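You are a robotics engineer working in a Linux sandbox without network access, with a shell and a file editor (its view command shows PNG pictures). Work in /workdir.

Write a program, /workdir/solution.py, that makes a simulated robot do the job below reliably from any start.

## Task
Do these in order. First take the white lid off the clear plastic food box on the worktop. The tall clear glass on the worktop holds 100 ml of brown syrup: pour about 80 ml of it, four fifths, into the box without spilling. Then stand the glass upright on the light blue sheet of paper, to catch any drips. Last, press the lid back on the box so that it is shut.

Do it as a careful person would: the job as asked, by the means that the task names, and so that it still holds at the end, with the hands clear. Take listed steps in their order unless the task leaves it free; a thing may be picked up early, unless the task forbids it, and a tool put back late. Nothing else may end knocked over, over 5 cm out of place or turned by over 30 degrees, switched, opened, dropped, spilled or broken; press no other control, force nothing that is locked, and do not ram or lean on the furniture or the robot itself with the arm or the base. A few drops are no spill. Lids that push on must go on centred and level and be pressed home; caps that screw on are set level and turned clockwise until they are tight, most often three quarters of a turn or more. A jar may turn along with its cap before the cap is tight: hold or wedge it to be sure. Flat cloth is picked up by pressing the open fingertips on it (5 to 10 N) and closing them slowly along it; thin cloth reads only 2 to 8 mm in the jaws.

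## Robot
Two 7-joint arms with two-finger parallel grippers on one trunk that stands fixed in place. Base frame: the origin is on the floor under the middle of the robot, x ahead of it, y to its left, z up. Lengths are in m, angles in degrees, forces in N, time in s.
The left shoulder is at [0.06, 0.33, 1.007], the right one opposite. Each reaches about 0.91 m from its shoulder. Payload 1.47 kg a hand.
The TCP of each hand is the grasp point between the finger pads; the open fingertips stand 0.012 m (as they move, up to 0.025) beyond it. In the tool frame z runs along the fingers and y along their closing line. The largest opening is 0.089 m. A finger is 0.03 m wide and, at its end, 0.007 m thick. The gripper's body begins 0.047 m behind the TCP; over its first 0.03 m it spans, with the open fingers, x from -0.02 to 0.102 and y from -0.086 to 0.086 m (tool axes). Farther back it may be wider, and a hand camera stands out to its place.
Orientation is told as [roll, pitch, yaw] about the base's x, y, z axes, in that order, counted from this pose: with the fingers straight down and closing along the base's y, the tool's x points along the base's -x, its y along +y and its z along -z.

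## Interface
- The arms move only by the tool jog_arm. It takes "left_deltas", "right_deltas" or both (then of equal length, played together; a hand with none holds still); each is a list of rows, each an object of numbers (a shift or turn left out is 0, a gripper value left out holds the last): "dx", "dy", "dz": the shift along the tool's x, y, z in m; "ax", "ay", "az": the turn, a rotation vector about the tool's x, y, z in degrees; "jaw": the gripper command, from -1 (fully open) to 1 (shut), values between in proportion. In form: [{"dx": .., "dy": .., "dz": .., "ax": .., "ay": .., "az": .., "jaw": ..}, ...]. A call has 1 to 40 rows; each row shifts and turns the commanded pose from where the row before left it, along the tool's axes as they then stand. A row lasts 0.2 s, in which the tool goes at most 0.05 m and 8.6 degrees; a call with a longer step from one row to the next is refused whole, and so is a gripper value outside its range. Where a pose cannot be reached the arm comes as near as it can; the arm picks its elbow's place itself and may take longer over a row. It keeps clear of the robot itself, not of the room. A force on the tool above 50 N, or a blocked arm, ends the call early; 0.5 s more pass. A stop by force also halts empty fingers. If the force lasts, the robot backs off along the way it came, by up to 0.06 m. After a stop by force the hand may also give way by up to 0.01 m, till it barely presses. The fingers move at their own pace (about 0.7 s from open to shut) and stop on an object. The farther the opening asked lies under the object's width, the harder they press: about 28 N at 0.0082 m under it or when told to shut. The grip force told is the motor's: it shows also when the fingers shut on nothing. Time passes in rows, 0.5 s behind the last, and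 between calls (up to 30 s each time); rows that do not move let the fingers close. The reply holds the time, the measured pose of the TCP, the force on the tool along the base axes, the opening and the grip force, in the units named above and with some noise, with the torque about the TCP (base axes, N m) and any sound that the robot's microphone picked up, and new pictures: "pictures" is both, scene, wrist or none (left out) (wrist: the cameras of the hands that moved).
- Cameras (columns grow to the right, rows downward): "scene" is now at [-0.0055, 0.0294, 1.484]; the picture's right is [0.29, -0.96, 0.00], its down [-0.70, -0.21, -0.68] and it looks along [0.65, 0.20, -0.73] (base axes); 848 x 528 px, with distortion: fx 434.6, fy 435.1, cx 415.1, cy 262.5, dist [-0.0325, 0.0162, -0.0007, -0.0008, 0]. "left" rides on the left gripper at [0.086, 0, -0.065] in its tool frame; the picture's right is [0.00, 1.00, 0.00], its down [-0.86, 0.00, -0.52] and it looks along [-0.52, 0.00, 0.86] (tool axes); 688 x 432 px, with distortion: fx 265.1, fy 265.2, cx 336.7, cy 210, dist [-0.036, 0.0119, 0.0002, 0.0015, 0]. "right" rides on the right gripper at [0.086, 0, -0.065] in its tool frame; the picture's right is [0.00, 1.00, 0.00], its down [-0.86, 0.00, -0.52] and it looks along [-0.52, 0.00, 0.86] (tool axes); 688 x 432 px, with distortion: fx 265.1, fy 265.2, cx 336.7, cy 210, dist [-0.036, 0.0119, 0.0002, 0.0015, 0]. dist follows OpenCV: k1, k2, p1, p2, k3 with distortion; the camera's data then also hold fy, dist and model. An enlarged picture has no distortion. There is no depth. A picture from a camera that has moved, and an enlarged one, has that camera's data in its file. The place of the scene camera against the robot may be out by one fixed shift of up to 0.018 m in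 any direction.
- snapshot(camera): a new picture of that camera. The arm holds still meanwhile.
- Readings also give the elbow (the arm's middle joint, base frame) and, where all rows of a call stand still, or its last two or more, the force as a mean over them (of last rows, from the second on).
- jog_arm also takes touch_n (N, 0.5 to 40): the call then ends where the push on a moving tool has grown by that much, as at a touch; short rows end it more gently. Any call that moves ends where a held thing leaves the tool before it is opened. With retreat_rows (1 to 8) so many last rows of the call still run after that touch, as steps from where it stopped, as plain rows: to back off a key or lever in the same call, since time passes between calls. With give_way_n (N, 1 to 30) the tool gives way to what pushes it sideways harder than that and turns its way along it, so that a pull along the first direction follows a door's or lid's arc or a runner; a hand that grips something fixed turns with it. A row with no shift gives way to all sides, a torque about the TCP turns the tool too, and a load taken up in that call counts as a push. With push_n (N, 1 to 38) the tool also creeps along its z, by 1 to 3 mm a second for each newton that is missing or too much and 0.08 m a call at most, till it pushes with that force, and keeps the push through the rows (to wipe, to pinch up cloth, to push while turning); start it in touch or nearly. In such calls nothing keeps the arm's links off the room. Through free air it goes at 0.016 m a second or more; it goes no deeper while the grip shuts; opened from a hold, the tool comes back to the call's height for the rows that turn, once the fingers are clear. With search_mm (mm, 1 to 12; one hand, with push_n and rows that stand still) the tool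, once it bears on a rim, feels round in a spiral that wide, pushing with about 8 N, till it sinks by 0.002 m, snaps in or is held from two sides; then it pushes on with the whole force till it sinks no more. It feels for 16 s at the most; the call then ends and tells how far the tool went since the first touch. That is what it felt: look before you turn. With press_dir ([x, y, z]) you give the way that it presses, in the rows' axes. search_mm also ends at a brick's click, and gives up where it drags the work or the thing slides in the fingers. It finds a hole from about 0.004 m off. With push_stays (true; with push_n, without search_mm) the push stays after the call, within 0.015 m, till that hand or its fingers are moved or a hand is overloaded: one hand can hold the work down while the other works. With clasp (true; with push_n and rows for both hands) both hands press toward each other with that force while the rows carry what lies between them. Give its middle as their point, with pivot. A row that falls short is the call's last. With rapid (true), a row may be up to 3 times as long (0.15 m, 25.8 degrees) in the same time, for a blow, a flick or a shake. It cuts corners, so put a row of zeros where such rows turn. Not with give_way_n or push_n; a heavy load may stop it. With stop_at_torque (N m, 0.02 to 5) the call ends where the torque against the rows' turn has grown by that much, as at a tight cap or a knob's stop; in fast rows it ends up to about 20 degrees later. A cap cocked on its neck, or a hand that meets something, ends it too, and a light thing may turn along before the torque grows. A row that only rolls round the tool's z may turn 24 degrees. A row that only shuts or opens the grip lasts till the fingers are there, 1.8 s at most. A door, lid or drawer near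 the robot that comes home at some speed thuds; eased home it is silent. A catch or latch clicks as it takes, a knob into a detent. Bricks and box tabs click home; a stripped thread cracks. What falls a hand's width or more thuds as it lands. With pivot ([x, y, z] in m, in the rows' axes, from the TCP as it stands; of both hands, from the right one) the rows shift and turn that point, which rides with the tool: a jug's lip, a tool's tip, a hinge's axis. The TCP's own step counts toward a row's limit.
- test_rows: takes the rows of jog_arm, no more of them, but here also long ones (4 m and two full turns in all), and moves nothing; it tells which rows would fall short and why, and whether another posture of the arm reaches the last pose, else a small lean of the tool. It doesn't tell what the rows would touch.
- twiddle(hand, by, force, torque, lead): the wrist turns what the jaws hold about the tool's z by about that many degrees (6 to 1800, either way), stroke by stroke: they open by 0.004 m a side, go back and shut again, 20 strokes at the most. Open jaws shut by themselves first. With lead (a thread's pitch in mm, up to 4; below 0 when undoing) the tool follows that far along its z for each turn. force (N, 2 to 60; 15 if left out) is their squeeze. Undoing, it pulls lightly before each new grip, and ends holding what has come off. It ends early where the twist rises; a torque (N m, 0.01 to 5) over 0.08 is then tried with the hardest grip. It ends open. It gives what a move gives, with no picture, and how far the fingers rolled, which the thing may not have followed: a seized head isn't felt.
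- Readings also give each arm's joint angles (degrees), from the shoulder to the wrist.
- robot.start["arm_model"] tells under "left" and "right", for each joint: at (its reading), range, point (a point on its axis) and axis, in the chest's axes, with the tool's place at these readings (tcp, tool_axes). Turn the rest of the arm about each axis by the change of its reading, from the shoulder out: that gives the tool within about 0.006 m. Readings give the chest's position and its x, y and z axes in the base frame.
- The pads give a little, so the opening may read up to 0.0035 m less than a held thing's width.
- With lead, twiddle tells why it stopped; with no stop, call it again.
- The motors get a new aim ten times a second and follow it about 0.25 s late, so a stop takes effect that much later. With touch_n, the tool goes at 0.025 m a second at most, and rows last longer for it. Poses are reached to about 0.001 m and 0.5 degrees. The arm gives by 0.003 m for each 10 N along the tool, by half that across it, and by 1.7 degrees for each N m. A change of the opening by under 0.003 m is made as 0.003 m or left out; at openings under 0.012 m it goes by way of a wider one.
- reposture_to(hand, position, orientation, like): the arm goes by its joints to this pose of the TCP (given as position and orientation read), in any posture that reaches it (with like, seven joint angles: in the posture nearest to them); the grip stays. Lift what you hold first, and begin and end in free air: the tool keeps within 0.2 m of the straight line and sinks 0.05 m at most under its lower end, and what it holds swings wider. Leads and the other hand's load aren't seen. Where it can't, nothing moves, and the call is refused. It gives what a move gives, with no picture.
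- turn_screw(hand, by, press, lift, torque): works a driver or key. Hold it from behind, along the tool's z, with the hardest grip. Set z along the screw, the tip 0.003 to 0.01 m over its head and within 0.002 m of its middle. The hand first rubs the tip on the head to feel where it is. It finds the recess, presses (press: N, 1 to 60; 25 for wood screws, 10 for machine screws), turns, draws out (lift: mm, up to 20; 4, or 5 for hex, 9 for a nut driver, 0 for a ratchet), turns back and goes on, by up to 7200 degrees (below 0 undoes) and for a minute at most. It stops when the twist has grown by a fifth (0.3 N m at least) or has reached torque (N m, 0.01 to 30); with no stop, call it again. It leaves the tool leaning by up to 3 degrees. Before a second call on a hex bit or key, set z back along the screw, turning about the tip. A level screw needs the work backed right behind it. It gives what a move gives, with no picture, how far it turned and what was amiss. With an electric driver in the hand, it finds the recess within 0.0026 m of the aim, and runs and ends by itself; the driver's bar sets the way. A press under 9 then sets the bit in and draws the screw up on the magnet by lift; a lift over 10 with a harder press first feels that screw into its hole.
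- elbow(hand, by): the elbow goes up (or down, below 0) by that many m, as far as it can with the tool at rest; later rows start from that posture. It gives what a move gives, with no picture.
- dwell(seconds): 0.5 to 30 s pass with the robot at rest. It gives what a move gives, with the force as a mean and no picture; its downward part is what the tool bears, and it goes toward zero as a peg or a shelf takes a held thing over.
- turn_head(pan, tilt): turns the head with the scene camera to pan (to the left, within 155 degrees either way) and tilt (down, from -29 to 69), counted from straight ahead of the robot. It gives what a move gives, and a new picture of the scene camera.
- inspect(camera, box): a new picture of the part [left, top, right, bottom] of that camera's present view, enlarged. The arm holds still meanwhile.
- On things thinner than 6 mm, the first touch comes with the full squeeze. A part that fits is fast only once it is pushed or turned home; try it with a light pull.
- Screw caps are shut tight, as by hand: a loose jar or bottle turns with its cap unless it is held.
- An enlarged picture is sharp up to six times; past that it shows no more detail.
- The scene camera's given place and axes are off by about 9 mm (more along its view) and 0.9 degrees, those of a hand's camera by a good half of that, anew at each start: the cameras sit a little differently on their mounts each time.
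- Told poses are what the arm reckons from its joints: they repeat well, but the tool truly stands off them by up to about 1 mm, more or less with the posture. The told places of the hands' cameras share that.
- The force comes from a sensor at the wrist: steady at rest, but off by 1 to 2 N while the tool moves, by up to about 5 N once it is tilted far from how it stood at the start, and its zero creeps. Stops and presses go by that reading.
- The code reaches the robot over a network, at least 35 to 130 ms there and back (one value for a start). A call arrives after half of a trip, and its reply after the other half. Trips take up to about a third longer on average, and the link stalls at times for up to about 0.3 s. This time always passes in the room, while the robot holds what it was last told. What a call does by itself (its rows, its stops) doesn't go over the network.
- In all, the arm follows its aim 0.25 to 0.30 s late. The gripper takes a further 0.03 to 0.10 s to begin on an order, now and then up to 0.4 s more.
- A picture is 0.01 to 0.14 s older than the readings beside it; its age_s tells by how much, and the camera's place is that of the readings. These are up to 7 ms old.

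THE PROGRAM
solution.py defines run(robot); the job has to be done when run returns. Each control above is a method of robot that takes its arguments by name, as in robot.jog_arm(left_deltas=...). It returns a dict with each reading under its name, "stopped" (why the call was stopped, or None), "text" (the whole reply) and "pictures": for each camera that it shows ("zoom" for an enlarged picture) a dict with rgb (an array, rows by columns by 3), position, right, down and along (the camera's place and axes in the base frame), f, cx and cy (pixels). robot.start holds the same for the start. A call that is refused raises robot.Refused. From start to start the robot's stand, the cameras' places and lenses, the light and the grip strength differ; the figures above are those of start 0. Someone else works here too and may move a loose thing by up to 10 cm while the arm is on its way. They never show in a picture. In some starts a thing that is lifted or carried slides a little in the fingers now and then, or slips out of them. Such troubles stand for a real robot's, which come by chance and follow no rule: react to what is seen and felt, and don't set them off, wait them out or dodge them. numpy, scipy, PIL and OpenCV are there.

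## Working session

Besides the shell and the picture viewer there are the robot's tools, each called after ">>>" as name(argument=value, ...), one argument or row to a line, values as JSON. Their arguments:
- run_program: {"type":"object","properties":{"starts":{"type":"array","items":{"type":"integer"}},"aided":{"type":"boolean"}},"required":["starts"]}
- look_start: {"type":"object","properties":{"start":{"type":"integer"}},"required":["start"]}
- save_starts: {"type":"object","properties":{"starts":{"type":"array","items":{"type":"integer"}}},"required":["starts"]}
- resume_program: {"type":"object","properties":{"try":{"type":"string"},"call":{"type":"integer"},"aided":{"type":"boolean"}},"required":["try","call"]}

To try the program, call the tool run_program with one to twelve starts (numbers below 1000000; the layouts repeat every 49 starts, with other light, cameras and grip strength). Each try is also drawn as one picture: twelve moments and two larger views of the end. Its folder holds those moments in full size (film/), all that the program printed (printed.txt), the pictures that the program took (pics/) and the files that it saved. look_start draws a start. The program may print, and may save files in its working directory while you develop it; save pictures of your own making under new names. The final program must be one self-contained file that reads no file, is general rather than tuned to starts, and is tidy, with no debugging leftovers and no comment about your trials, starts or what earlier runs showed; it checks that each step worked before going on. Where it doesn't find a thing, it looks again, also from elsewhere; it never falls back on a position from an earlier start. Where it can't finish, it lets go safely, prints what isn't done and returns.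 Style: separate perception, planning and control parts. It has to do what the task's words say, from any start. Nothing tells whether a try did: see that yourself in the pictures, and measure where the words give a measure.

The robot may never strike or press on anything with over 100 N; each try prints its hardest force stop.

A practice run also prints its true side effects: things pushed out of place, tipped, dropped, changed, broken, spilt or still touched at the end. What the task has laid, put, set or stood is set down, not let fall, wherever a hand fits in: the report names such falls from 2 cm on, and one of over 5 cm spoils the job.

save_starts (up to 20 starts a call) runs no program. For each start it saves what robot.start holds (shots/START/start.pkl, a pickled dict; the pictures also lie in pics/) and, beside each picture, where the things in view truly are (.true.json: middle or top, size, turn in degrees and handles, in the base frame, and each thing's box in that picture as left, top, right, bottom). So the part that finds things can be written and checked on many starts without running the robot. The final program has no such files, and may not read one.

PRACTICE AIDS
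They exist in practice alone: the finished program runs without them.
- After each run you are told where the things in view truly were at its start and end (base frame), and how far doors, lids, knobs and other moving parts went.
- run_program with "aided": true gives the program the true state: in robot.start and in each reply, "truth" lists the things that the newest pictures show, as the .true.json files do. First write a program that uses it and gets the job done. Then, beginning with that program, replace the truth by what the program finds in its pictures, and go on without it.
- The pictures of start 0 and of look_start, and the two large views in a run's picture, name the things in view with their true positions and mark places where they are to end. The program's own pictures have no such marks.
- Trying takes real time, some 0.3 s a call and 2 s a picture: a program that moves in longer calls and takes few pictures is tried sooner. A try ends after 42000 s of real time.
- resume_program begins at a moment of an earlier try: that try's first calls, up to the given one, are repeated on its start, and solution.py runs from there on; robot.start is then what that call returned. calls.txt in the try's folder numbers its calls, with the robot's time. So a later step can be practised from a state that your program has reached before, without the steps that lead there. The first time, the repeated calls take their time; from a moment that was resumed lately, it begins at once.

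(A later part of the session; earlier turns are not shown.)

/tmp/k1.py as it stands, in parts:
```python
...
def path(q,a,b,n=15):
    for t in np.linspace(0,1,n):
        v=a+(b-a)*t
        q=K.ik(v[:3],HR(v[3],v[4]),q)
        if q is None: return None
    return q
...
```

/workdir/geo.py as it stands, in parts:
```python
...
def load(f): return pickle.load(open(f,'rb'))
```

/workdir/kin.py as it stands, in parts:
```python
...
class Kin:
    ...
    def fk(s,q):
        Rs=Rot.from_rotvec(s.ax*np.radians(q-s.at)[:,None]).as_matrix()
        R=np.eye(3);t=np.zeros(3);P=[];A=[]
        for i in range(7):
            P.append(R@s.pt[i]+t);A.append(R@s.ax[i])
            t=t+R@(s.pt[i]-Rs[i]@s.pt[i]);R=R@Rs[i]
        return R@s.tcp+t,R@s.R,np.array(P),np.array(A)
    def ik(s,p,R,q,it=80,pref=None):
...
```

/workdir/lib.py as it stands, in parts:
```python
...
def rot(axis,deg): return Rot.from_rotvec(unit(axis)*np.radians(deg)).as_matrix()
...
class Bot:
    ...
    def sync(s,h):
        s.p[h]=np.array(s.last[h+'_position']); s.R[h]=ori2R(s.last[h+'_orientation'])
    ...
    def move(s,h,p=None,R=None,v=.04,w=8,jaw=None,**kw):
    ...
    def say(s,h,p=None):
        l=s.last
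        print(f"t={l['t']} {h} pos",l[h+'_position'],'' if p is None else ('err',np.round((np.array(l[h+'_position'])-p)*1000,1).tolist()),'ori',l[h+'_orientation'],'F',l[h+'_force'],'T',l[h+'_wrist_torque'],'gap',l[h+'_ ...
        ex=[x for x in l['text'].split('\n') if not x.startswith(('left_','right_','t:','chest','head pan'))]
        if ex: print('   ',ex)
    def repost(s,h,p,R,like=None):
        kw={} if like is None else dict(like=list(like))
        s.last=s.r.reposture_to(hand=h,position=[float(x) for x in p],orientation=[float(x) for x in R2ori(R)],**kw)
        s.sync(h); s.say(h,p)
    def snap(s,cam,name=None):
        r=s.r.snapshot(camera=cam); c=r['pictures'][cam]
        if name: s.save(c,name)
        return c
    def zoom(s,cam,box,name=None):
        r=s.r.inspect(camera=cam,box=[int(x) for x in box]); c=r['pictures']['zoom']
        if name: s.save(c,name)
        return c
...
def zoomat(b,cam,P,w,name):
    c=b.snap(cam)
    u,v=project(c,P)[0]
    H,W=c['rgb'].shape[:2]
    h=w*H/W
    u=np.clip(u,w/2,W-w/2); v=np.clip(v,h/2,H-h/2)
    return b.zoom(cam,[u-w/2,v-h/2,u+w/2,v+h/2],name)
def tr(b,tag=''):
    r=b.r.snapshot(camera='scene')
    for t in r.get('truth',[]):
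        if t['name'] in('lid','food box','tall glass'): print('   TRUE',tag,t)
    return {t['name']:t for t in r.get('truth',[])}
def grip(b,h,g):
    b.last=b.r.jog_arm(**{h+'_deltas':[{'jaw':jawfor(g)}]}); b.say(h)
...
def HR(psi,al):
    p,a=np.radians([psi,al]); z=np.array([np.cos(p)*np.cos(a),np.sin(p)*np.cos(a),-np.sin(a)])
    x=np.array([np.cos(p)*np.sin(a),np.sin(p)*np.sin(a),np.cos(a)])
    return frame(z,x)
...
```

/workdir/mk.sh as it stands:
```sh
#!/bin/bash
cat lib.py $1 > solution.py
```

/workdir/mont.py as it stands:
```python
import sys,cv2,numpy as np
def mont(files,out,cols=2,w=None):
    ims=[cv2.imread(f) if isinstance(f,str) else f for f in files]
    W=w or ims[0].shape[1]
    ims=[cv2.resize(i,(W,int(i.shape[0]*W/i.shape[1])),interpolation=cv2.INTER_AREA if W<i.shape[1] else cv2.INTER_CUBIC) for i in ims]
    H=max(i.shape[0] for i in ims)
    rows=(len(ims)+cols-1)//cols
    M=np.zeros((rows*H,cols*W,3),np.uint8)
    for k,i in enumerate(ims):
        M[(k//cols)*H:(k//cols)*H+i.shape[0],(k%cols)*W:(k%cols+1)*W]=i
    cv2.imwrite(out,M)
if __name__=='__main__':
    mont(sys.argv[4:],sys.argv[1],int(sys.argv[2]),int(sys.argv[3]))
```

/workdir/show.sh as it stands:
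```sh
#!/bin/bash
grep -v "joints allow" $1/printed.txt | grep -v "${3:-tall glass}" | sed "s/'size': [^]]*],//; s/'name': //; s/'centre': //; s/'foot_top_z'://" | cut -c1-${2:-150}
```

View /tmp/m.png

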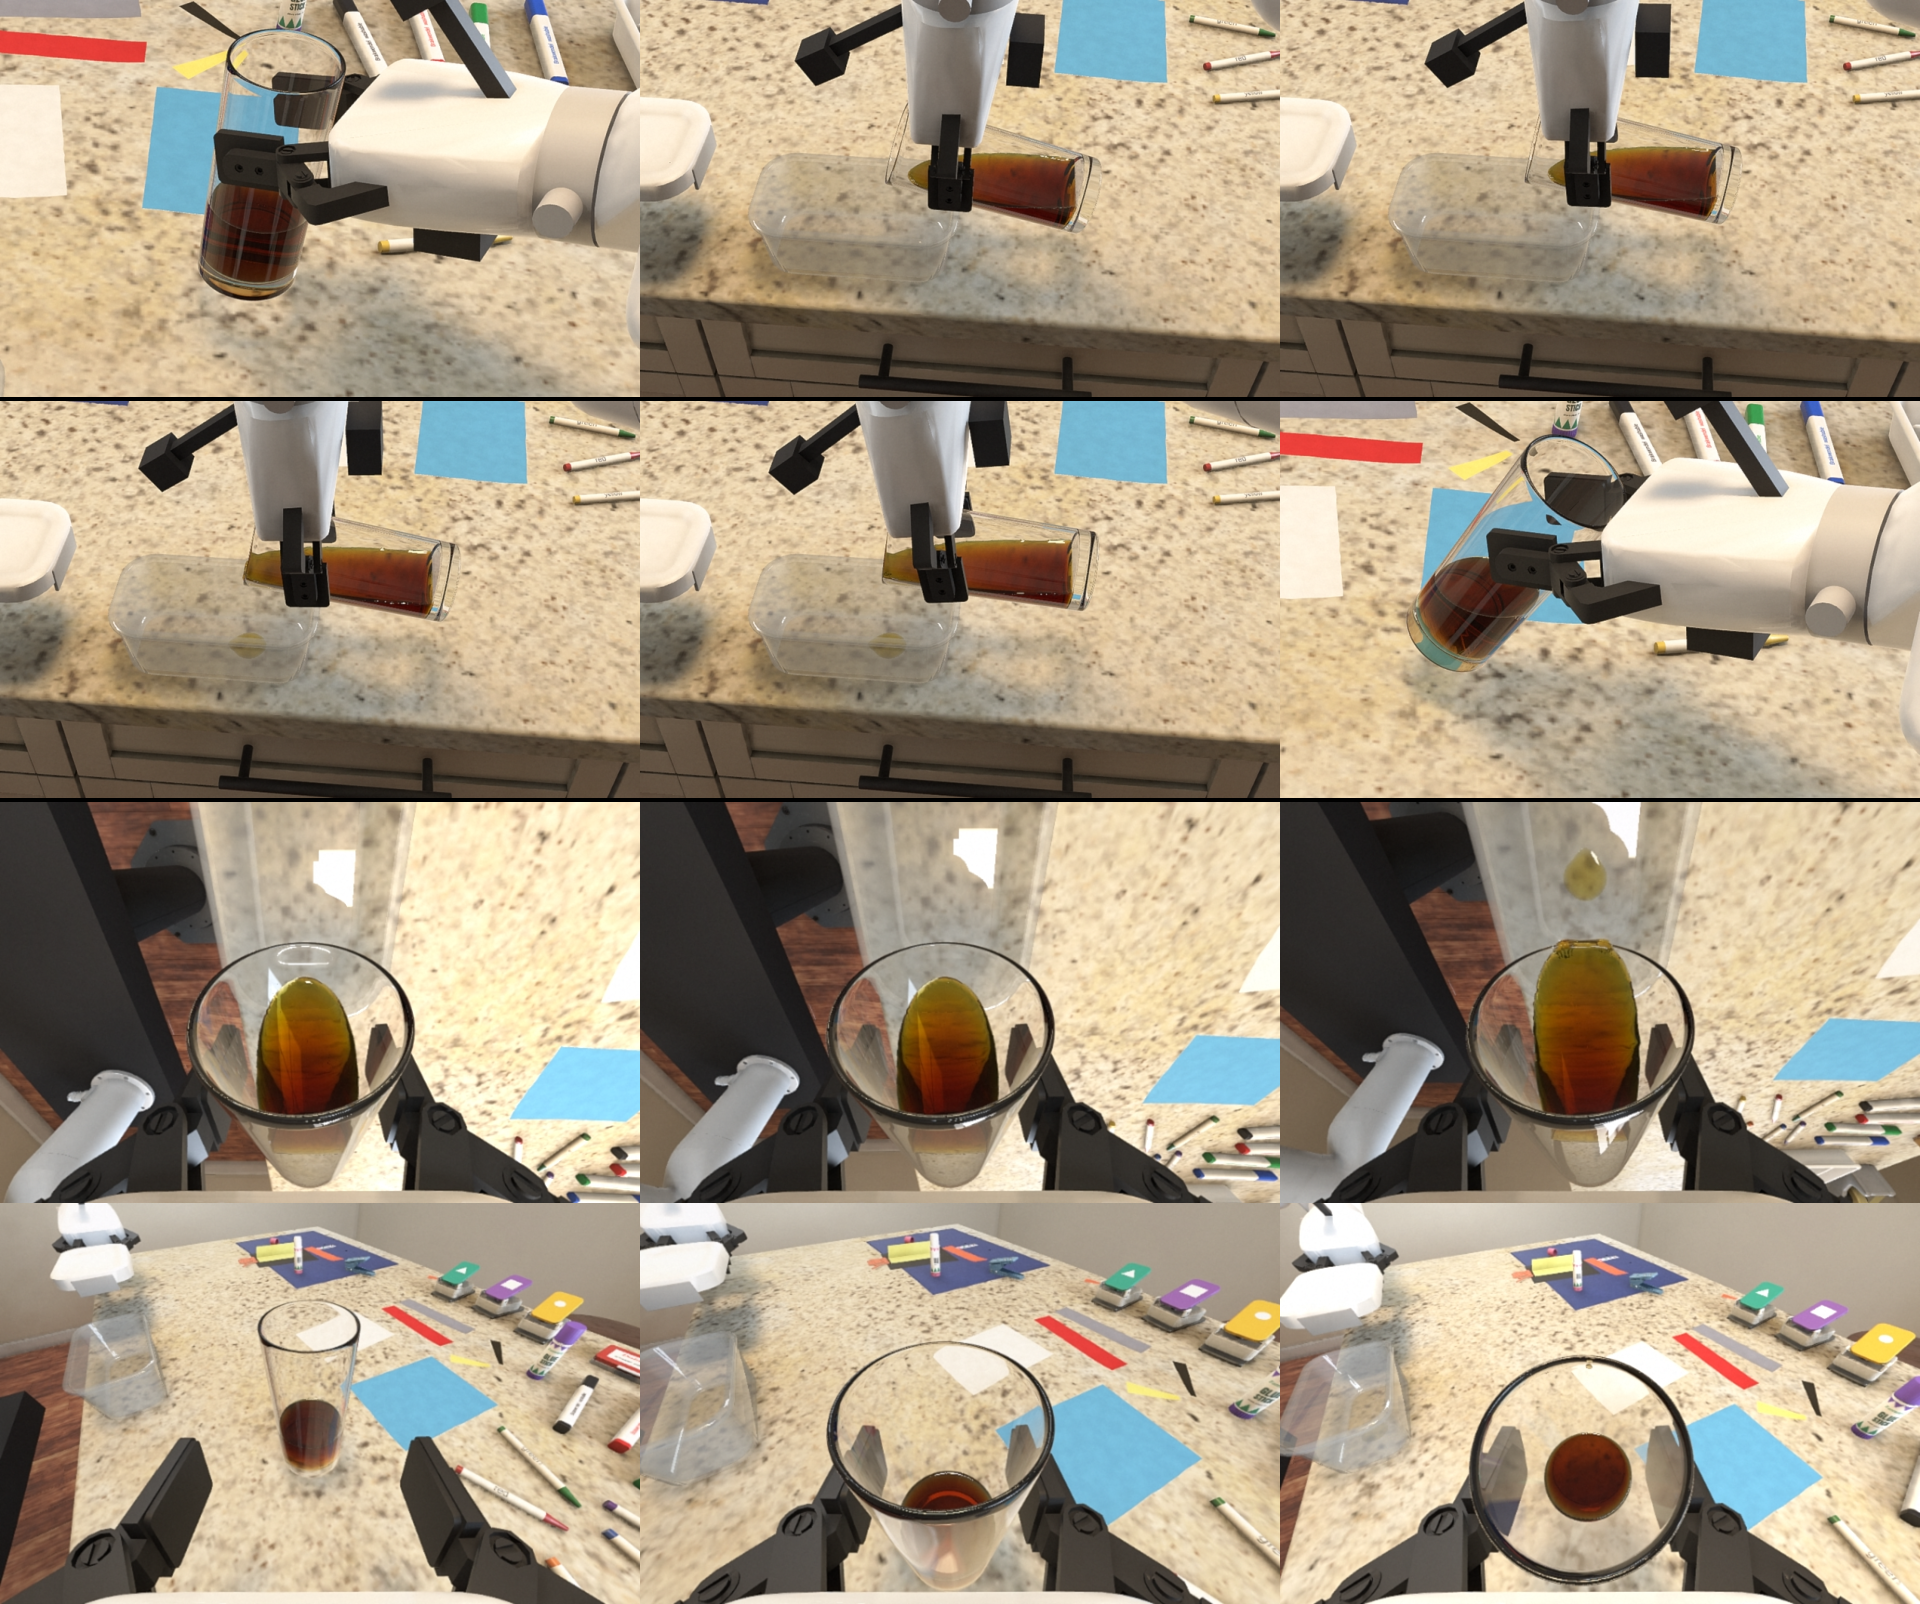

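```bash
cd /workdir/runs/014* && python - <<'EOF'
import cv2,numpy as np,sys
sys.path.insert(0,'/workdir')
from mont import mont
ims=[]
for t in (74,76,78,80,82,84):
    ims.append(cv2.imread(f'q{t}.png')[20:360,170:480])
for t in (74,76,78,80,82,84):
    ims.append(cv2.imread(f'p{t}.png')[120:400,220:660])
mont(ims[:6],'/tmp/a.png',6,320); mont(ims[6:],'/tmp/b.png',3,640)
a=cv2.imread('/tmp/a.png');b=cv2.imread('/tmp/b.png')
cv2.imwrite('/tmp/m.png',np.vstack([a,b]))
EOF
tail -15 calls.txt; ls film
```

```text
89 92.2 s dwell
90 93.7 s dwell
91 95.3 s dwell
92 95.3 s snapshot
93 95.4 s snapshot
94 95.5 s inspect
95 95.6 s snapshot
96 98.6 s jog_arm
97 103.2 s jog_arm
98 105.8 s jog_arm
99 107.3 s dwell
100 107.4 s snapshot
101 107.5 s inspect
102 107.5 s snapshot
103 107.6 s snapshot
00_0s.png
01_18s.png
02_25s.png
03_29s.png
04_47s.png
05_54s.png
06_69s.png
07_74s.png
08_82s.png
09_89s.png
10_95s.png
11_108s.png
```

View /tmp/m.png

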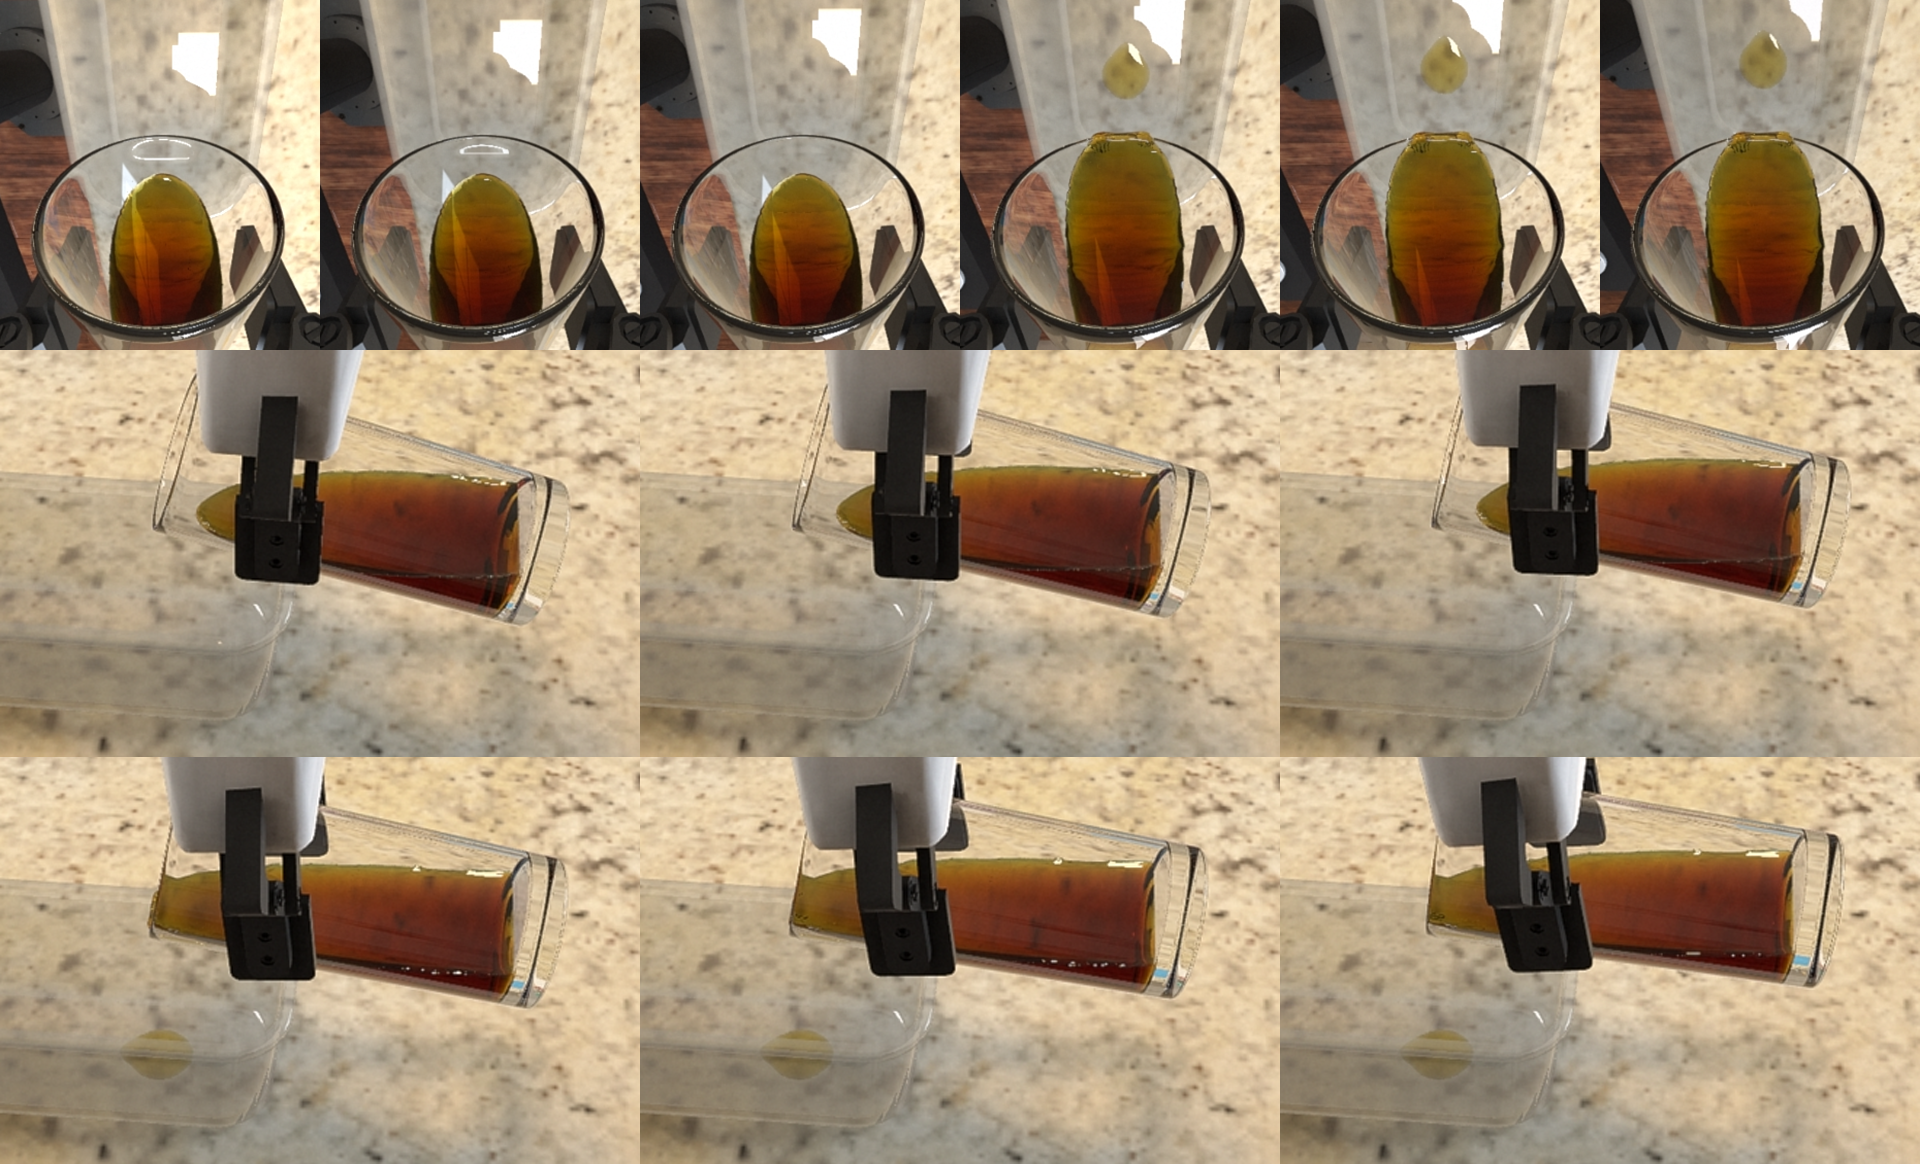

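View /workdir/runs/014_start4/film.png

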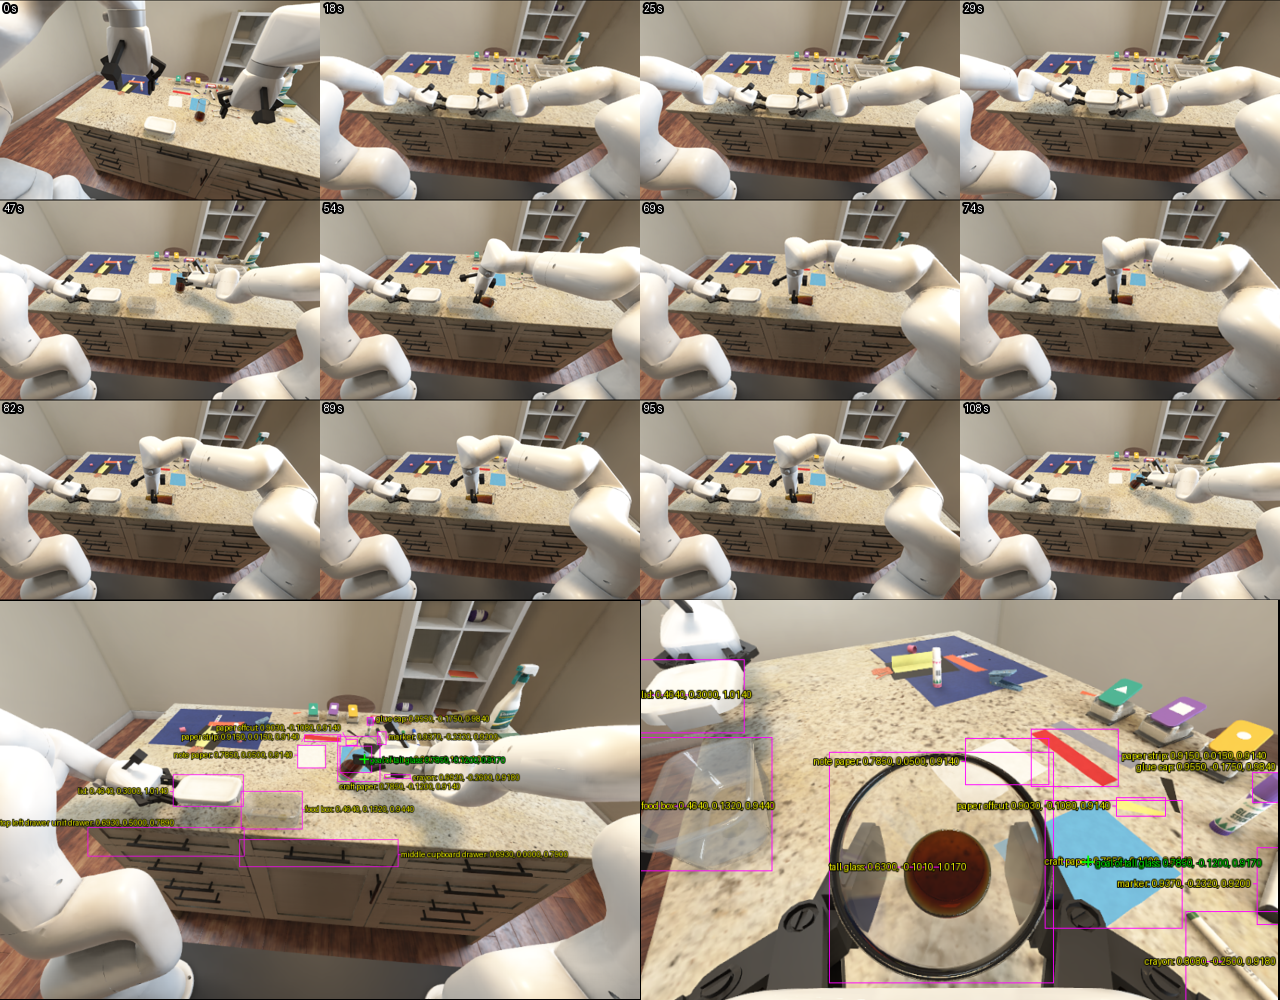

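```bash
cd /workdir && sed -n 20,45p runs/014*/calls.txt | tr '\n' ';' && cat > /tmp/k2.py <<'EOF'
import sys; sys.path.insert(0,'/workdir')
from kin import *
np.set_printoptions(suppress=True,linewidth=200)
d=pickle.load(open('shots/0/start.pkl','rb'))
K=Kin(d,'right')
def HB(psi,al,th):
    p=np.radians(psi)
    return rot([np.cos(p),np.sin(p),0],-th)@HR(psi,al)@rot([0,0,1],180)
def path(q,a,b,n=15):
    for t in np.linspace(0,1,n):
        v=a+(b-a)*t
        q=K.ik(v[:3],HB(*v[3:]),q)
        if q is None: return None
    return q
for ps in (0,20,40):
  for B in [(0.515,0.1),(0.465,0.15),(0.415,0.1)]:
    bx,by=B
    q=np.array([23,7,-30,123,94,66,54.])
    t=np.array([bx,by-.02])+.05*np.array([np.sin(np.radians(ps)),-np.cos(np.radians(ps))])
    W=[[bx+.155-.05,by-.22-.09,1.05,60,20,0],[bx+.155,by-.22,1.014,60,20,0],[*t,1.12,ps,20,0],[*t,1.08,ps,20,50],[*t,1.04,ps,20,100],[*t,1.12,ps,20,0],[bx+.32,by-.22,1.014,50,20,0]]
    W=np.array(W,float); print(ps,B)
    for a,b in zip(W[:-1],W[1:]):
        q=path(q,a,b)
        if q is None: print('fail');break
        P=K.fk(q)[2]
        print(np.round(b,2),np.round(q),'el',np.round(P[3],2),'wr',np.round(P[5],2))
EOF
python /tmp/k2.py
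```

```text
20 27.9 s snapshot;21 29.3 s jog_arm;22 29.3 s snapshot;23 29.4 s snapshot;24 29.5 s inspect;25 29.6 s snapshot;26 29.7 s snapshot;27 32.3 s jog_arm;28 32.3 s snapshot;29 33.3 s jog_arm;30 34.7 s jog_arm;31 34.8 s snapshot;32 36.0 s jog_arm;33 38.2 s jog_arm;34 38.2 s snapshot;35 41.6 s jog_arm;36 42.8 s jog_arm;37 42.9 s snapshot;38 44.5 s dwell;39 45.9 s jog_arm;40 47.4 s dwell;41 47.5 s snapshot;42 47.5 s snapshot;43 47.6 s inspect;44 50.2 s jog_arm;45 54.0 s jog_arm;0 (0.515, 0.1)
[ 0.67 -0.12  1.01 60.   20.    0.  ] [ 29.  16. -25. 112.  98.  54.  59.] el [ 0.18 -0.29  1.28] wr [ 0.5  -0.28  1.14]
fail
0 (0.465, 0.15)
[ 0.62 -0.07  1.01 60.   20.    0.  ] [ 35.   9. -22. 120. 103.  46.  56.] el [ 0.15 -0.29  1.29] wr [ 0.46 -0.23  1.14]
fail
0 (0.415, 0.1)
[ 0.57 -0.12  1.01 60.   20.    0.  ] [ 32.  -2. -23. 132.  99.  47.  53.] el [ 0.1  -0.33  1.3 ] wr [ 0.41 -0.28  1.14]
[ 0.42  0.03  1.12  0.   20.    0.  ] [-44. -51.  82. 101. 174. -37.  63.] el [-0.06 -0.14  1.2 ] wr [0.19 0.1  1.24]
[ 0.42  0.03  1.08  0.   20.   50.  ] [-57. -60.  99.  93. 159. -50.  39.] el [-0.04 -0.09  1.15] wr [0.2  0.17 1.13]
[  0.42   0.03   1.04   0.    20.   100.  ] [-60. -72. 109.  94. 144. -55.  17.] el [-0.04 -0.06  1.08] wr [0.21 0.18 0.99]
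[ 0.42  0.03  1.12  0.   20.    0.  ] [-44. -51.  83. 101. 174. -37.  63.] el [-0.06 -0.14  1.2 ] wr [0.19 0.1  1.24]
[ 0.74 -0.12  1.01 50.   20.    0.  ] [-124.  -36.  120.  103.  117.   60.   69.] el [ 0.21 -0.19  1.23] wr [ 0.54 -0.24  1.12]
20 (0.515, 0.1)
[ 0.67 -0.12  1.01 60.   20.    0.  ] [ 29.  16. -25. 112.  98.  54.  59.] el [ 0.18 -0.29  1.28] wr [ 0.5  -0.28  1.14]
fail
20 (0.465, 0.15)
[ 0.62 -0.07  1.01 60.   20.    0.  ] [ 35.   9. -22. 120. 103.  46.  56.] el [ 0.15 -0.29  1.29] wr [ 0.46 -0.23  1.14]
[ 0.48  0.08  1.12 20.   20.    0.  ] [-51. -37.  89. 101. 174. -16.  46.] el [-0.01 -0.16  1.24] wr [0.26 0.06 1.25]
[ 0.48  0.08  1.08 20.   20.   50.  ] [-58. -58.  97.  96. 160. -25.  32.] el [-0.03 -0.09  1.16] wr [0.24 0.14 1.14]
[  0.48   0.08   1.04  20.    20.   100.  ] [-59. -83.  99. 100. 145. -26.  21.] el [-0.05 -0.05  1.04] wr [0.24 0.15 0.99]
[ 0.48  0.08  1.12 20.   20.    0.  ] [-51. -37.  89. 101. 174. -16.  46.] el [-0.01 -0.16  1.24] wr [0.26 0.06 1.25]
[ 0.78 -0.07  1.01 50.   20.    0.  ] [-137.  -41.  137.   86.  113.   51.   73.] el [ 0.24 -0.2   1.2 ] wr [ 0.58 -0.2   1.12]
20 (0.415, 0.1)
[ 0.57 -0.12  1.01 60.   20.    0.  ] [ 32.  -2. -23. 132.  99.  47.  53.] el [ 0.1  -0.33  1.3 ] wr [ 0.41 -0.28  1.14]
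[ 0.43  0.03  1.12 20.   20.    0.  ] [-29. -38.  71. 116. 174. -15.  45.] el [-0.06 -0.21  1.25] wr [0.21 0.01 1.26]
[ 0.43  0.03  1.08 20.   20.   50.  ] [-42. -59.  87. 113. 161. -22.  32.] el [-0.09 -0.12  1.16] wr [0.19 0.09 1.14]
[  0.43   0.03   1.04  20.    20.   100.  ] [-45. -85.  96. 116. 147. -22.  22.] el [-0.11 -0.09  1.03] wr [0.19 0.1  0.99]
[ 0.43  0.03  1.12 20.   20.    0.  ] [-29. -38.  71. 116. 174. -15.  45.] el [-0.06 -0.21  1.25] wr [0.21 0.01 1.26]
[ 0.74 -0.12  1.01 50.   20.    0.  ] [-30.  32.  52. 100.  84.  19.  60.] el [ 0.24 -0.39  1.24] wr [ 0.54 -0.25  1.13]
40 (0.515, 0.1)
[ 0.67 -0.12  1.01 60.   20.    0.  ] [ 29.  16. -25. 112.  98.  54.  59.] el [ 0.18 -0.29  1.28] wr [ 0.5  -0.28  1.14]
[ 0.55  0.04  1.12 40.   20.    0.  ] [ 49.   0.  -8. 108. 152.  -2.  28.] el [ 0.1  -0.29  1.3 ] wr [ 0.36 -0.06  1.27]
fail
40 (0.465, 0.15)
[ 0.62 -0.07  1.01 60.   20.    0.  ] [ 35.   9. -22. 120. 103.  46.  56.] el [ 0.15 -0.29  1.29] wr [ 0.46 -0.23  1.14]
fail
40 (0.415, 0.1)
[ 0.57 -0.12  1.01 60.   20.    0.  ] [ 32.  -2. -23. 132.  99.  47.  53.] el [ 0.1  -0.33  1.3 ] wr [ 0.41 -0.28  1.14]
[ 0.45  0.04  1.12 40.   20.    0.  ] [ 14. -16.  31. 121. 173.  -3.  16.] el [ 0.02 -0.31  1.3 ] wr [ 0.28 -0.08  1.27]
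[ 0.45  0.04  1.08 40.   20.   50.  ] [-32. -47.  75. 126. 174.   4.   1.] el [-0.09 -0.18  1.22] wr [0.21 0.   1.18]
[  0.45   0.04   1.04  40.    20.   100.  ] [-39. -94.  87. 132. 174.  11.  -1.] el [-0.13 -0.1   0.99] wr [0.19 0.03 1.01]
[ 0.45  0.04  1.12 40.   20.    0.  ] [  8. -17.  38. 122. 161.  -2.  31.] el [ 0.01 -0.3   1.3 ] wr [ 0.26 -0.06  1.27]
[ 0.74 -0.12  1.01 50.   20.    0.  ] [ 10.  23.  -0. 101. 100.  38.  61.] el [ 0.22 -0.3   1.26] wr [ 0.54 -0.25  1.13]
```

```bash
cd /workdir && cat >> lib.py <<'EOF'
def HB(psi,al,th=0):
    p=np.radians(psi)
    return rot([np.cos(p),np.sin(p),0],-th)@HR(psi,al)@rot([0,0,1],180)
def hdir(psi): return np.array([np.cos(np.radians(psi)),np.sin(np.radians(psi)),0])
def follow(b,h,poses,**kw):
    rows=[]
    for p,R in poses:
        rows+=b.rows(h,np.array(p),R,1); b.p[h],b.R[h]=np.array(p),R
    for i in range(0,len(rows),40):
        b.last=b.r.jog_arm(**{h+'_deltas':rows[i:i+40]},**kw)
    if b.last['stopped']: b.sync(h)
    b.say(h,b.p[h])
EOF
cat > e9.py <<'EOF'
def run(robot):
    b=Bot(robot)
    T=tr(b)
    G=np.array(T['tall glass']['centre']); G[2]=.914
    B=np.array(T['food box']['centre'])
    al=20; hg=.10; ps=70
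    R=HB(60,al); P=G+[0,0,hg]
    b.repost('right',P-hdir(60)*.12+[0,0,.04],R,like=[8,-5,-13,133,92,60,55])
    b.snap('right','r1')
    b.move('right',P-hdir(60)*.09,R)
    b.snap('right','r2')
    b.move('right',P-hdir(60)*.002,R,v=.01)
    grip(b,'right',0)
    b.snap('right','r3')
    zoomat(b,'scene',G+[0,0,.07],140,'s1')
    print(robot.dwell(seconds=1)['right_force'])
    b.move('right',b.p['right']+[0,0,.03],v=.01)
    print(robot.dwell(seconds=1)['right_force'])
    tr(b)
    b.snap('right','r4')
    def pose(th):
        R=HB(ps,al,th); Q=rot(hdir(ps),-th); d=hdir(ps+90)
        t=np.radians(th)
        lip=Q@(np.array([0,0,.15-hg])+.0315*d)+Q@hdir(ps)*.002
        p=np.array([B[0],B[1]-.01,0])-.012*d-lip
        p[2]=max(1.06,.99+hg*np.cos(t)+.0315*np.sin(t))
        return p,R
    b.move('right',b.p['right']+[0,0,.05],v=.02)
    b.move('right',*pose(0),v=.02,w=4)
    follow(b,'right',[pose(t) for t in np.arange(5,71,5)])
    tr(b)
    b.snap('right','q0');zoomat(b,'scene',B+[0.02,-.02,.07],200,'p0')
    follow(b,'right',[pose(t) for t in np.arange(73,89,3)])
    for k in range(1,12):
        r=robot.dwell(seconds=.5 if k<7 else 2)
        print(k,r['t'],r['right_force'],r['right_wrist_torque'])
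        b.snap('right',f'q{k}');b.zoom('scene',[300,170,500,295],f'p{k}')
    tr(b)
    follow(b,'right',[pose(t) for t in np.arange(85,-1,-5)])
    for k in range(3):
        print(robot.dwell(seconds=2)['right_force'])
        b.snap('right',f'u{k}')
    zoomat(b,'scene',b.p['right']-[0,0,.03],140,'s3')
    tr(b)
EOF
./mk.sh e9.py
```

```text
(no output)
```

>>> resume_program(
  try="014_start4",
  call=32,
  aided=true,
)

```text
start 4: the program ran to its end; ended at 94 s after 67 calls; force stops 0; side effects: jar of brushes is still touched; food box/cap is still touched; picture: runs/015_start4/film.png
truly, at the start (base frame, m): food box middle [0.465, 0.1, 0.944], turned -90.0 degrees; tall glass middle [0.62, -0.12, 0.989], turned -90.0 degrees; craft paper middle [0.785, -0.12, 0.914], its own corners [[0.713, -0.058, 0.914], [0.705, -0.172, 0.916], [0.857, -0.182, 0.914], [0.864, -0.069, 0.914]], 100% lying open; lid middle [0.465, 0.1, 0.973], turned -90.0 degrees
truly, at the end (base frame, m): food box middle [0.465, 0.101, 0.944], turned -90.0 degrees; tall glass middle [0.505, 0.076, 1.06], turned -84.0 degrees; craft paper middle [0.785, -0.12, 0.914], its own corners [[0.713, -0.058, 0.914], [0.705, -0.172, 0.916], [0.857, -0.182, 0.914], [0.864, -0.069, 0.914]], 100% lying open; lid middle [0.464, 0.3, 1.014], turned -90.0 degrees; top left drawer unit drawer middle [0.693, 0.5, 0.789], slid to 0.0 (shut 0.0, open 0.575); note paper middle [0.785, 0.05, 0.914], its own corners [[0.711, 0.094, 0.914], [0.72, -0.006, 0.916], [0.859, 0.006, 0.914], [0.85, 0.106, 0.914]], 100% lying open; middle cupboard drawer middle [0.693, 0.0, 0.79], slid to 0.0 (shut 0.0, open 0.575); glue middle [0.855, 0.347, 0.984], slid to 0.008 (shut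 0.0, open 0.02); glue stick middle [0.855, 0.347, 0.957], turned -142.0 degrees; glue stick knob middle [0.854, 0.347, 0.92], turned to 720.0 degrees (shut 0.0, open 1800.0); folded rocket slip middle [0.864, 0.493, 0.923], its own corners [[0.803, 0.492, 0.95], [0.799, 0.474, 0.916], [0.92, 0.457, 0.916], [0.923, 0.475, 0.95]], 58% lying open; crayon middle [0.692, -0.26, 0.918], turned -78.0 degrees; rocket card middle [0.874, 0.48, 0.916], its own corners [[0.798, 0.553, 0.918], [0.78, 0.431, 0.916], [0.952, 0.406, 0.916], [0.966, 0.529, 0.918]], 100% lying open; second left drawer unit drawer middle [0.693, 0.5, 0.643], slid to 0.0 (shut 0.0, open 0.575); crayon middle [0.75, -0.255, 0.918], turned -69.0 degrees
truly, parts that move: middle cupboard drawer slides from 0 (shut) to 575 (open) mm: 0 at the start, 0 to 0 on the way, 0 at the end; glue slides from 0 (shut) to 20 (open) mm: 8 at the start, 8 to 8 on the way, 8 at the end; top left drawer unit drawer slides from 0 (shut) to 575 (open) mm: 0 at the start, 0 to 0 on the way, 0 at the end; glue stick knob turns from 0 (shut) to 1800 (open) degrees: 720 at the start, 720 to 720 on the way, 720 at the end; second left drawer unit drawer slides from 0 (shut) to 575 (open) mm: 0 at the start, 0 to 0 on the way, 0 at the end
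ht joints allow a turn about the tool's z of: [220.0, -120.0]"]
   TRUE  {'name': 'food box', 'centre': [0.465, 0.101, 0.944], 'size': [0.162, 0.09, 0.061], 'yaw': -90.0, 'tilt': 0, 'foot_top_z': [0.914, 0.975]}
   TRUE  {'name': 'tall glass', 'centre': [0.552, 0.06, 1.051], 'size': [0.064, 0.062, 0.15], 'yaw': -100.0, 'tilt': 70, 'foot_top_z': [0.986, 1.116]}
   TRUE  {'name': 'lid', 'centre': [0.464, 0.3, 1.014], 'size': [0.17, 0.098, 0.017], 'yaw': -90.0, 'tilt': 0, 'foot_top_z': [1.005, 1.023]}
t=60.5 right pos [0.523, 0.0672, 1.0588] ('err', [-0.6, -0.3, -1.2]) ori [-88.9, -1.8, 139.7] F [-0.9, 3.3, -2.7] T [-0.13, 0.23, -0.39] gap 0.0612 26.3 J [24.3, 0.4, 13.2, 130.0, 161.0, 40.8, -73.9] stop None
    ["right joints allow a turn about the tool's z of: [240.0, -100.0]"]
1 61.5 [-0.9, 3.3, -2.4] [-0.13, 0.21, -0.4]
2 62.8 [-1.0, 3.3, -2.2] [-0.13, 0.21, -0.4]
3 64.0 [-1.0, 3.3, -2.2] [-0.13, 0.21, -0.41]
4 65.2 [-1.0, 3.3, -2.3] [-0.12, 0.2, -0.41]
5 66.5 [-1.0, 3.4, -2.2] [-0.13, 0.21, -0.41]
6 67.7 [-0.9, 3.3, -2.2] [-0.13, 0.2, -0.39]
7 70.4 [-0.9, 3.3, -2.2] [-0.13, 0.2, -0.4]
8 73.1 [-0.9, 3.3, -2.2] [-0.13, 0.21, -0.4]
9 75.9 [-0.9, 3.3, -2.2] [-0.13, 0.21, -0.4]
10 78.6 [-0.9, 3.4, -2.3] [-0.13, 0.2, -0.41]
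11 81.3 [-1.0, 3.3, -2.3] [-0.12, 0.2, -0.41]
   TRUE  {'name': 'food box', 'centre': [0.465, 0.101, 0.944], 'size': [0.162, 0.09, 0.061], 'yaw': -90.0, 'tilt': 0, 'foot_top_z': [0.914, 0.975]}
   TRUE  {'name': 'tall glass', 'centre': [0.547, 0.061, 1.058], 'size': [0.064, 0.062, 0.15], 'yaw': -110.0, 'tilt': 88, 'foot_top_z': [1.014, 1.103]}
   TRUE  {'name': 'lid', 'centre': [0.464, 0.3, 1.014], 'size': [0.17, 0.098, 0.017], 'yaw': -90.0, 'tilt': 0, 'foot_top_z': [1.005, 1.022]}
t=86.0 right pos [0.5047, 0.0741, 1.0889] ('err', [-0.5, -0.1, -1.1]) ori [-0.2, -69.6, 70.1] F [-0.8, 2.3, -2.4] T [-0.26, -0.02, -0.2] gap 0.0612 25.7 J [24.0, -2.9, 11.8, 122.1, 98.5, 32.4, 67.2] stop None
    ["right joints allow a turn about the tool's z of: [100.0, -240.0]"]
[-0.8, 2.2, -2.6]
[-0.8, 2.2, -2.6]
[-0.9, 2.3, -2.6]
   TRUE  {'name': 'food box', 'centre': [0.465, 0.101, 0.944], 'size': [0.162, 0.09, 0.061], 'yaw': -90.0, 'tilt': 0, 'foot_top_z': [0.914, 0.975]}
   TRUE  {'name': 'tall glass', 'centre': [0.505, 0.076, 1.06], 'size': [0.064, 0.062, 0.15], 'yaw': -84.0, 'tilt': 1, 'foot_top_z': [0.985, 1.135]}
   TRUE  {'name': 'lid', 'centre': [0.464, 0.3, 1.014], 'size': [0.17, 0.098, 0.017], 'yaw': -90.0, 'tilt': 0, 'foot_top_z': [1.005, 1.022]}
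```

```bash
cd /workdir; ./show.sh runs/015* 230 "'lid'"; cd runs/015*;  python ../../mont.py /tmp/m.png 3 640 r1.png r2.png r3.png s1.png r4.png q0.png q1.png q3.png q6.png q11.png u2.png s3.png
```

```text
   TRUE  {'food box', [0.465, 0.101, 0.944],  'yaw': -90.0, 'tilt': 0,  [0.914, 0.975]}
   TRUE  {'tall glass', [0.62, -0.12, 0.989],  'yaw': -90.0, 'tilt': 0,  [0.914, 1.064]}
t=40.5 right pos [0.5603, -0.2239, 1.0539] ('err', [0.3, 0.0, -0.1]) ori [-0.3, -70.2, 60.3] F [-1.2, 2.2, 0.9] T [-0.24, -0.02, -0.28] gap 0.0884 0.1 J [3.8, -8.1, -11.8, 132.7, 83.6, 60.0, 60.4] stop None
t=41.5 right pos [0.5748, -0.1983, 1.0143] ('err', [-0.2, -0.4, 0.3]) ori [0.3, -69.9, 59.6] F [-1.2, 2.2, 0.9] T [-0.25, -0.03, -0.3] gap 0.0884 0.2 J [5.9, -2.1, -9.8, 132.2, 90.0, 57.3, 54.6] stop None
t=44.0 right pos [0.6183, -0.1216, 1.0133] ('err', [-0.7, 0.1, -0.7]) ori [0.3, -69.9, 59.7] F [-0.8, 2.4, 0.6] T [-0.22, -0.03, -0.25] gap 0.0884 0.0 J [11.4, 6.1, -4.1, 122.7, 97.0, 49.1, 55.7] stop None
t=45.7 right pos [0.6185, -0.1222, 1.013]  ori [0.7, -69.9, 59.3] F [-0.5, 1.8, 0.8] T [-0.19, 0.02, -0.25] gap 0.0615 28.1 J [11.3, 6.2, -4.1, 122.7, 97.1, 49.2, 55.7] stop None
[-0.5, 1.9, 0.8]
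t=48.9 right pos [0.6184, -0.1217, 1.0432] ('err', [-0.6, 0.0, -0.8]) ori [0.3, -69.9, 59.6] F [-0.4, 2.4, -3.2] T [-0.27, 0.02, -0.21] gap 0.0615 27.6 J [11.4, 3.5, -4.0, 121.6, 93.7, 48.5, 60.7] stop None
[-0.4, 2.3, -3.2]
   TRUE  {'food box', [0.465, 0.101, 0.944],  'yaw': -90.0, 'tilt': 0,  [0.914, 0.975]}
   TRUE  {'tall glass', [0.619, -0.12, 1.019],  'yaw': -90.0, 'tilt': 0,  [0.944, 1.094]}
t=51.8 right pos [0.619, -0.1215, 1.0936] ('err', [0.0, 0.2, -0.4]) ori [0.4, -69.9, 59.6] F [-0.9, 2.7, -3.5] T [-0.23, -0.02, -0.28] gap 0.0615 28.2 J [11.4, -0.1, -3.8, 118.8, 87.9, 48.1, 69.2] stop None
t=54.8 right pos [0.5047, 0.074, 1.0891] ('err', [-0.5, -0.2, -0.9]) ori [0.7, -69.8, 69.2] F [-0.7, 1.5, -2.9] T [-0.25, 0.01, -0.15] gap 0.0612 26.2 J [24.7, -2.9, 11.0, 122.1, 98.8, 32.6, 67.2] stop None
t=58.4 right pos [0.5297, 0.0652, 1.0594] ('err', [-0.2, -0.1, -0.6]) ori [-82.7, -18.9, 138.7] F [-1.2, 2.9, -3.3] T [-0.14, 0.21, -0.39] gap 0.0612 26.3 J [24.2, 0.5, 13.2, 125.8, 153.5, 31.9, -49.8] stop None
   TRUE  {'food box', [0.465, 0.101, 0.944],  'yaw': -90.0, 'tilt': 0,  [0.914, 0.975]}
   TRUE  {'tall glass', [0.552, 0.06, 1.051],  'yaw': -100.0, 'tilt': 70,  [0.986, 1.116]}
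t=60.5 right pos [0.523, 0.0672, 1.0588] ('err', [-0.6, -0.3, -1.2]) ori [-88.9, -1.8, 139.7] F [-0.9, 3.3, -2.7] T [-0.13, 0.23, -0.39] gap 0.0612 26.3 J [24.3, 0.4, 13.2, 130.0, 161.0, 40.8, -73.9] stop None
1 61.5 [-0.9, 3.3, -2.4] [-0.13, 0.21, -0.4]
2 62.8 [-1.0, 3.3, -2.2] [-0.13, 0.21, -0.4]
3 64.0 [-1.0, 3.3, -2.2] [-0.13, 0.21, -0.41]
4 65.2 [-1.0, 3.3, -2.3] [-0.12, 0.2, -0.41]
5 66.5 [-1.0, 3.4, -2.2] [-0.13, 0.21, -0.41]
6 67.7 [-0.9, 3.3, -2.2] [-0.13, 0.2, -0.39]
7 70.4 [-0.9, 3.3, -2.2] [-0.13, 0.2, -0.4]
8 73.1 [-0.9, 3.3, -2.2] [-0.13, 0.21, -0.4]
9 75.9 [-0.9, 3.3, -2.2] [-0.13, 0.21, -0.4]
10 78.6 [-0.9, 3.4, -2.3] [-0.13, 0.2, -0.41]
11 81.3 [-1.0, 3.3, -2.3] [-0.12, 0.2, -0.41]
   TRUE  {'food box', [0.465, 0.101, 0.944],  'yaw': -90.0, 'tilt': 0,  [0.914, 0.975]}
   TRUE  {'tall glass', [0.547, 0.061, 1.058],  'yaw': -110.0, 'tilt': 88,  [1.014, 1.103]}
t=86.0 right pos [0.5047, 0.0741, 1.0889] ('err', [-0.5, -0.1, -1.1]) ori [-0.2, -69.6, 70.1] F [-0.8, 2.3, -2.4] T [-0.26, -0.02, -0.2] gap 0.0612 25.7 J [24.0, -2.9, 11.8, 122.1, 98.5, 32.4, 67.2] stop None
[-0.8, 2.2, -2.6]
[-0.8, 2.2, -2.6]
[-0.9, 2.3, -2.6]
   TRUE  {'food box', [0.465, 0.101, 0.944],  'yaw': -90.0, 'tilt': 0,  [0.914, 0.975]}
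   TRUE  {'tall glass', [0.505, 0.076, 1.06],  'yaw': -84.0, 'tilt': 1,  [0.985, 1.135]}
```

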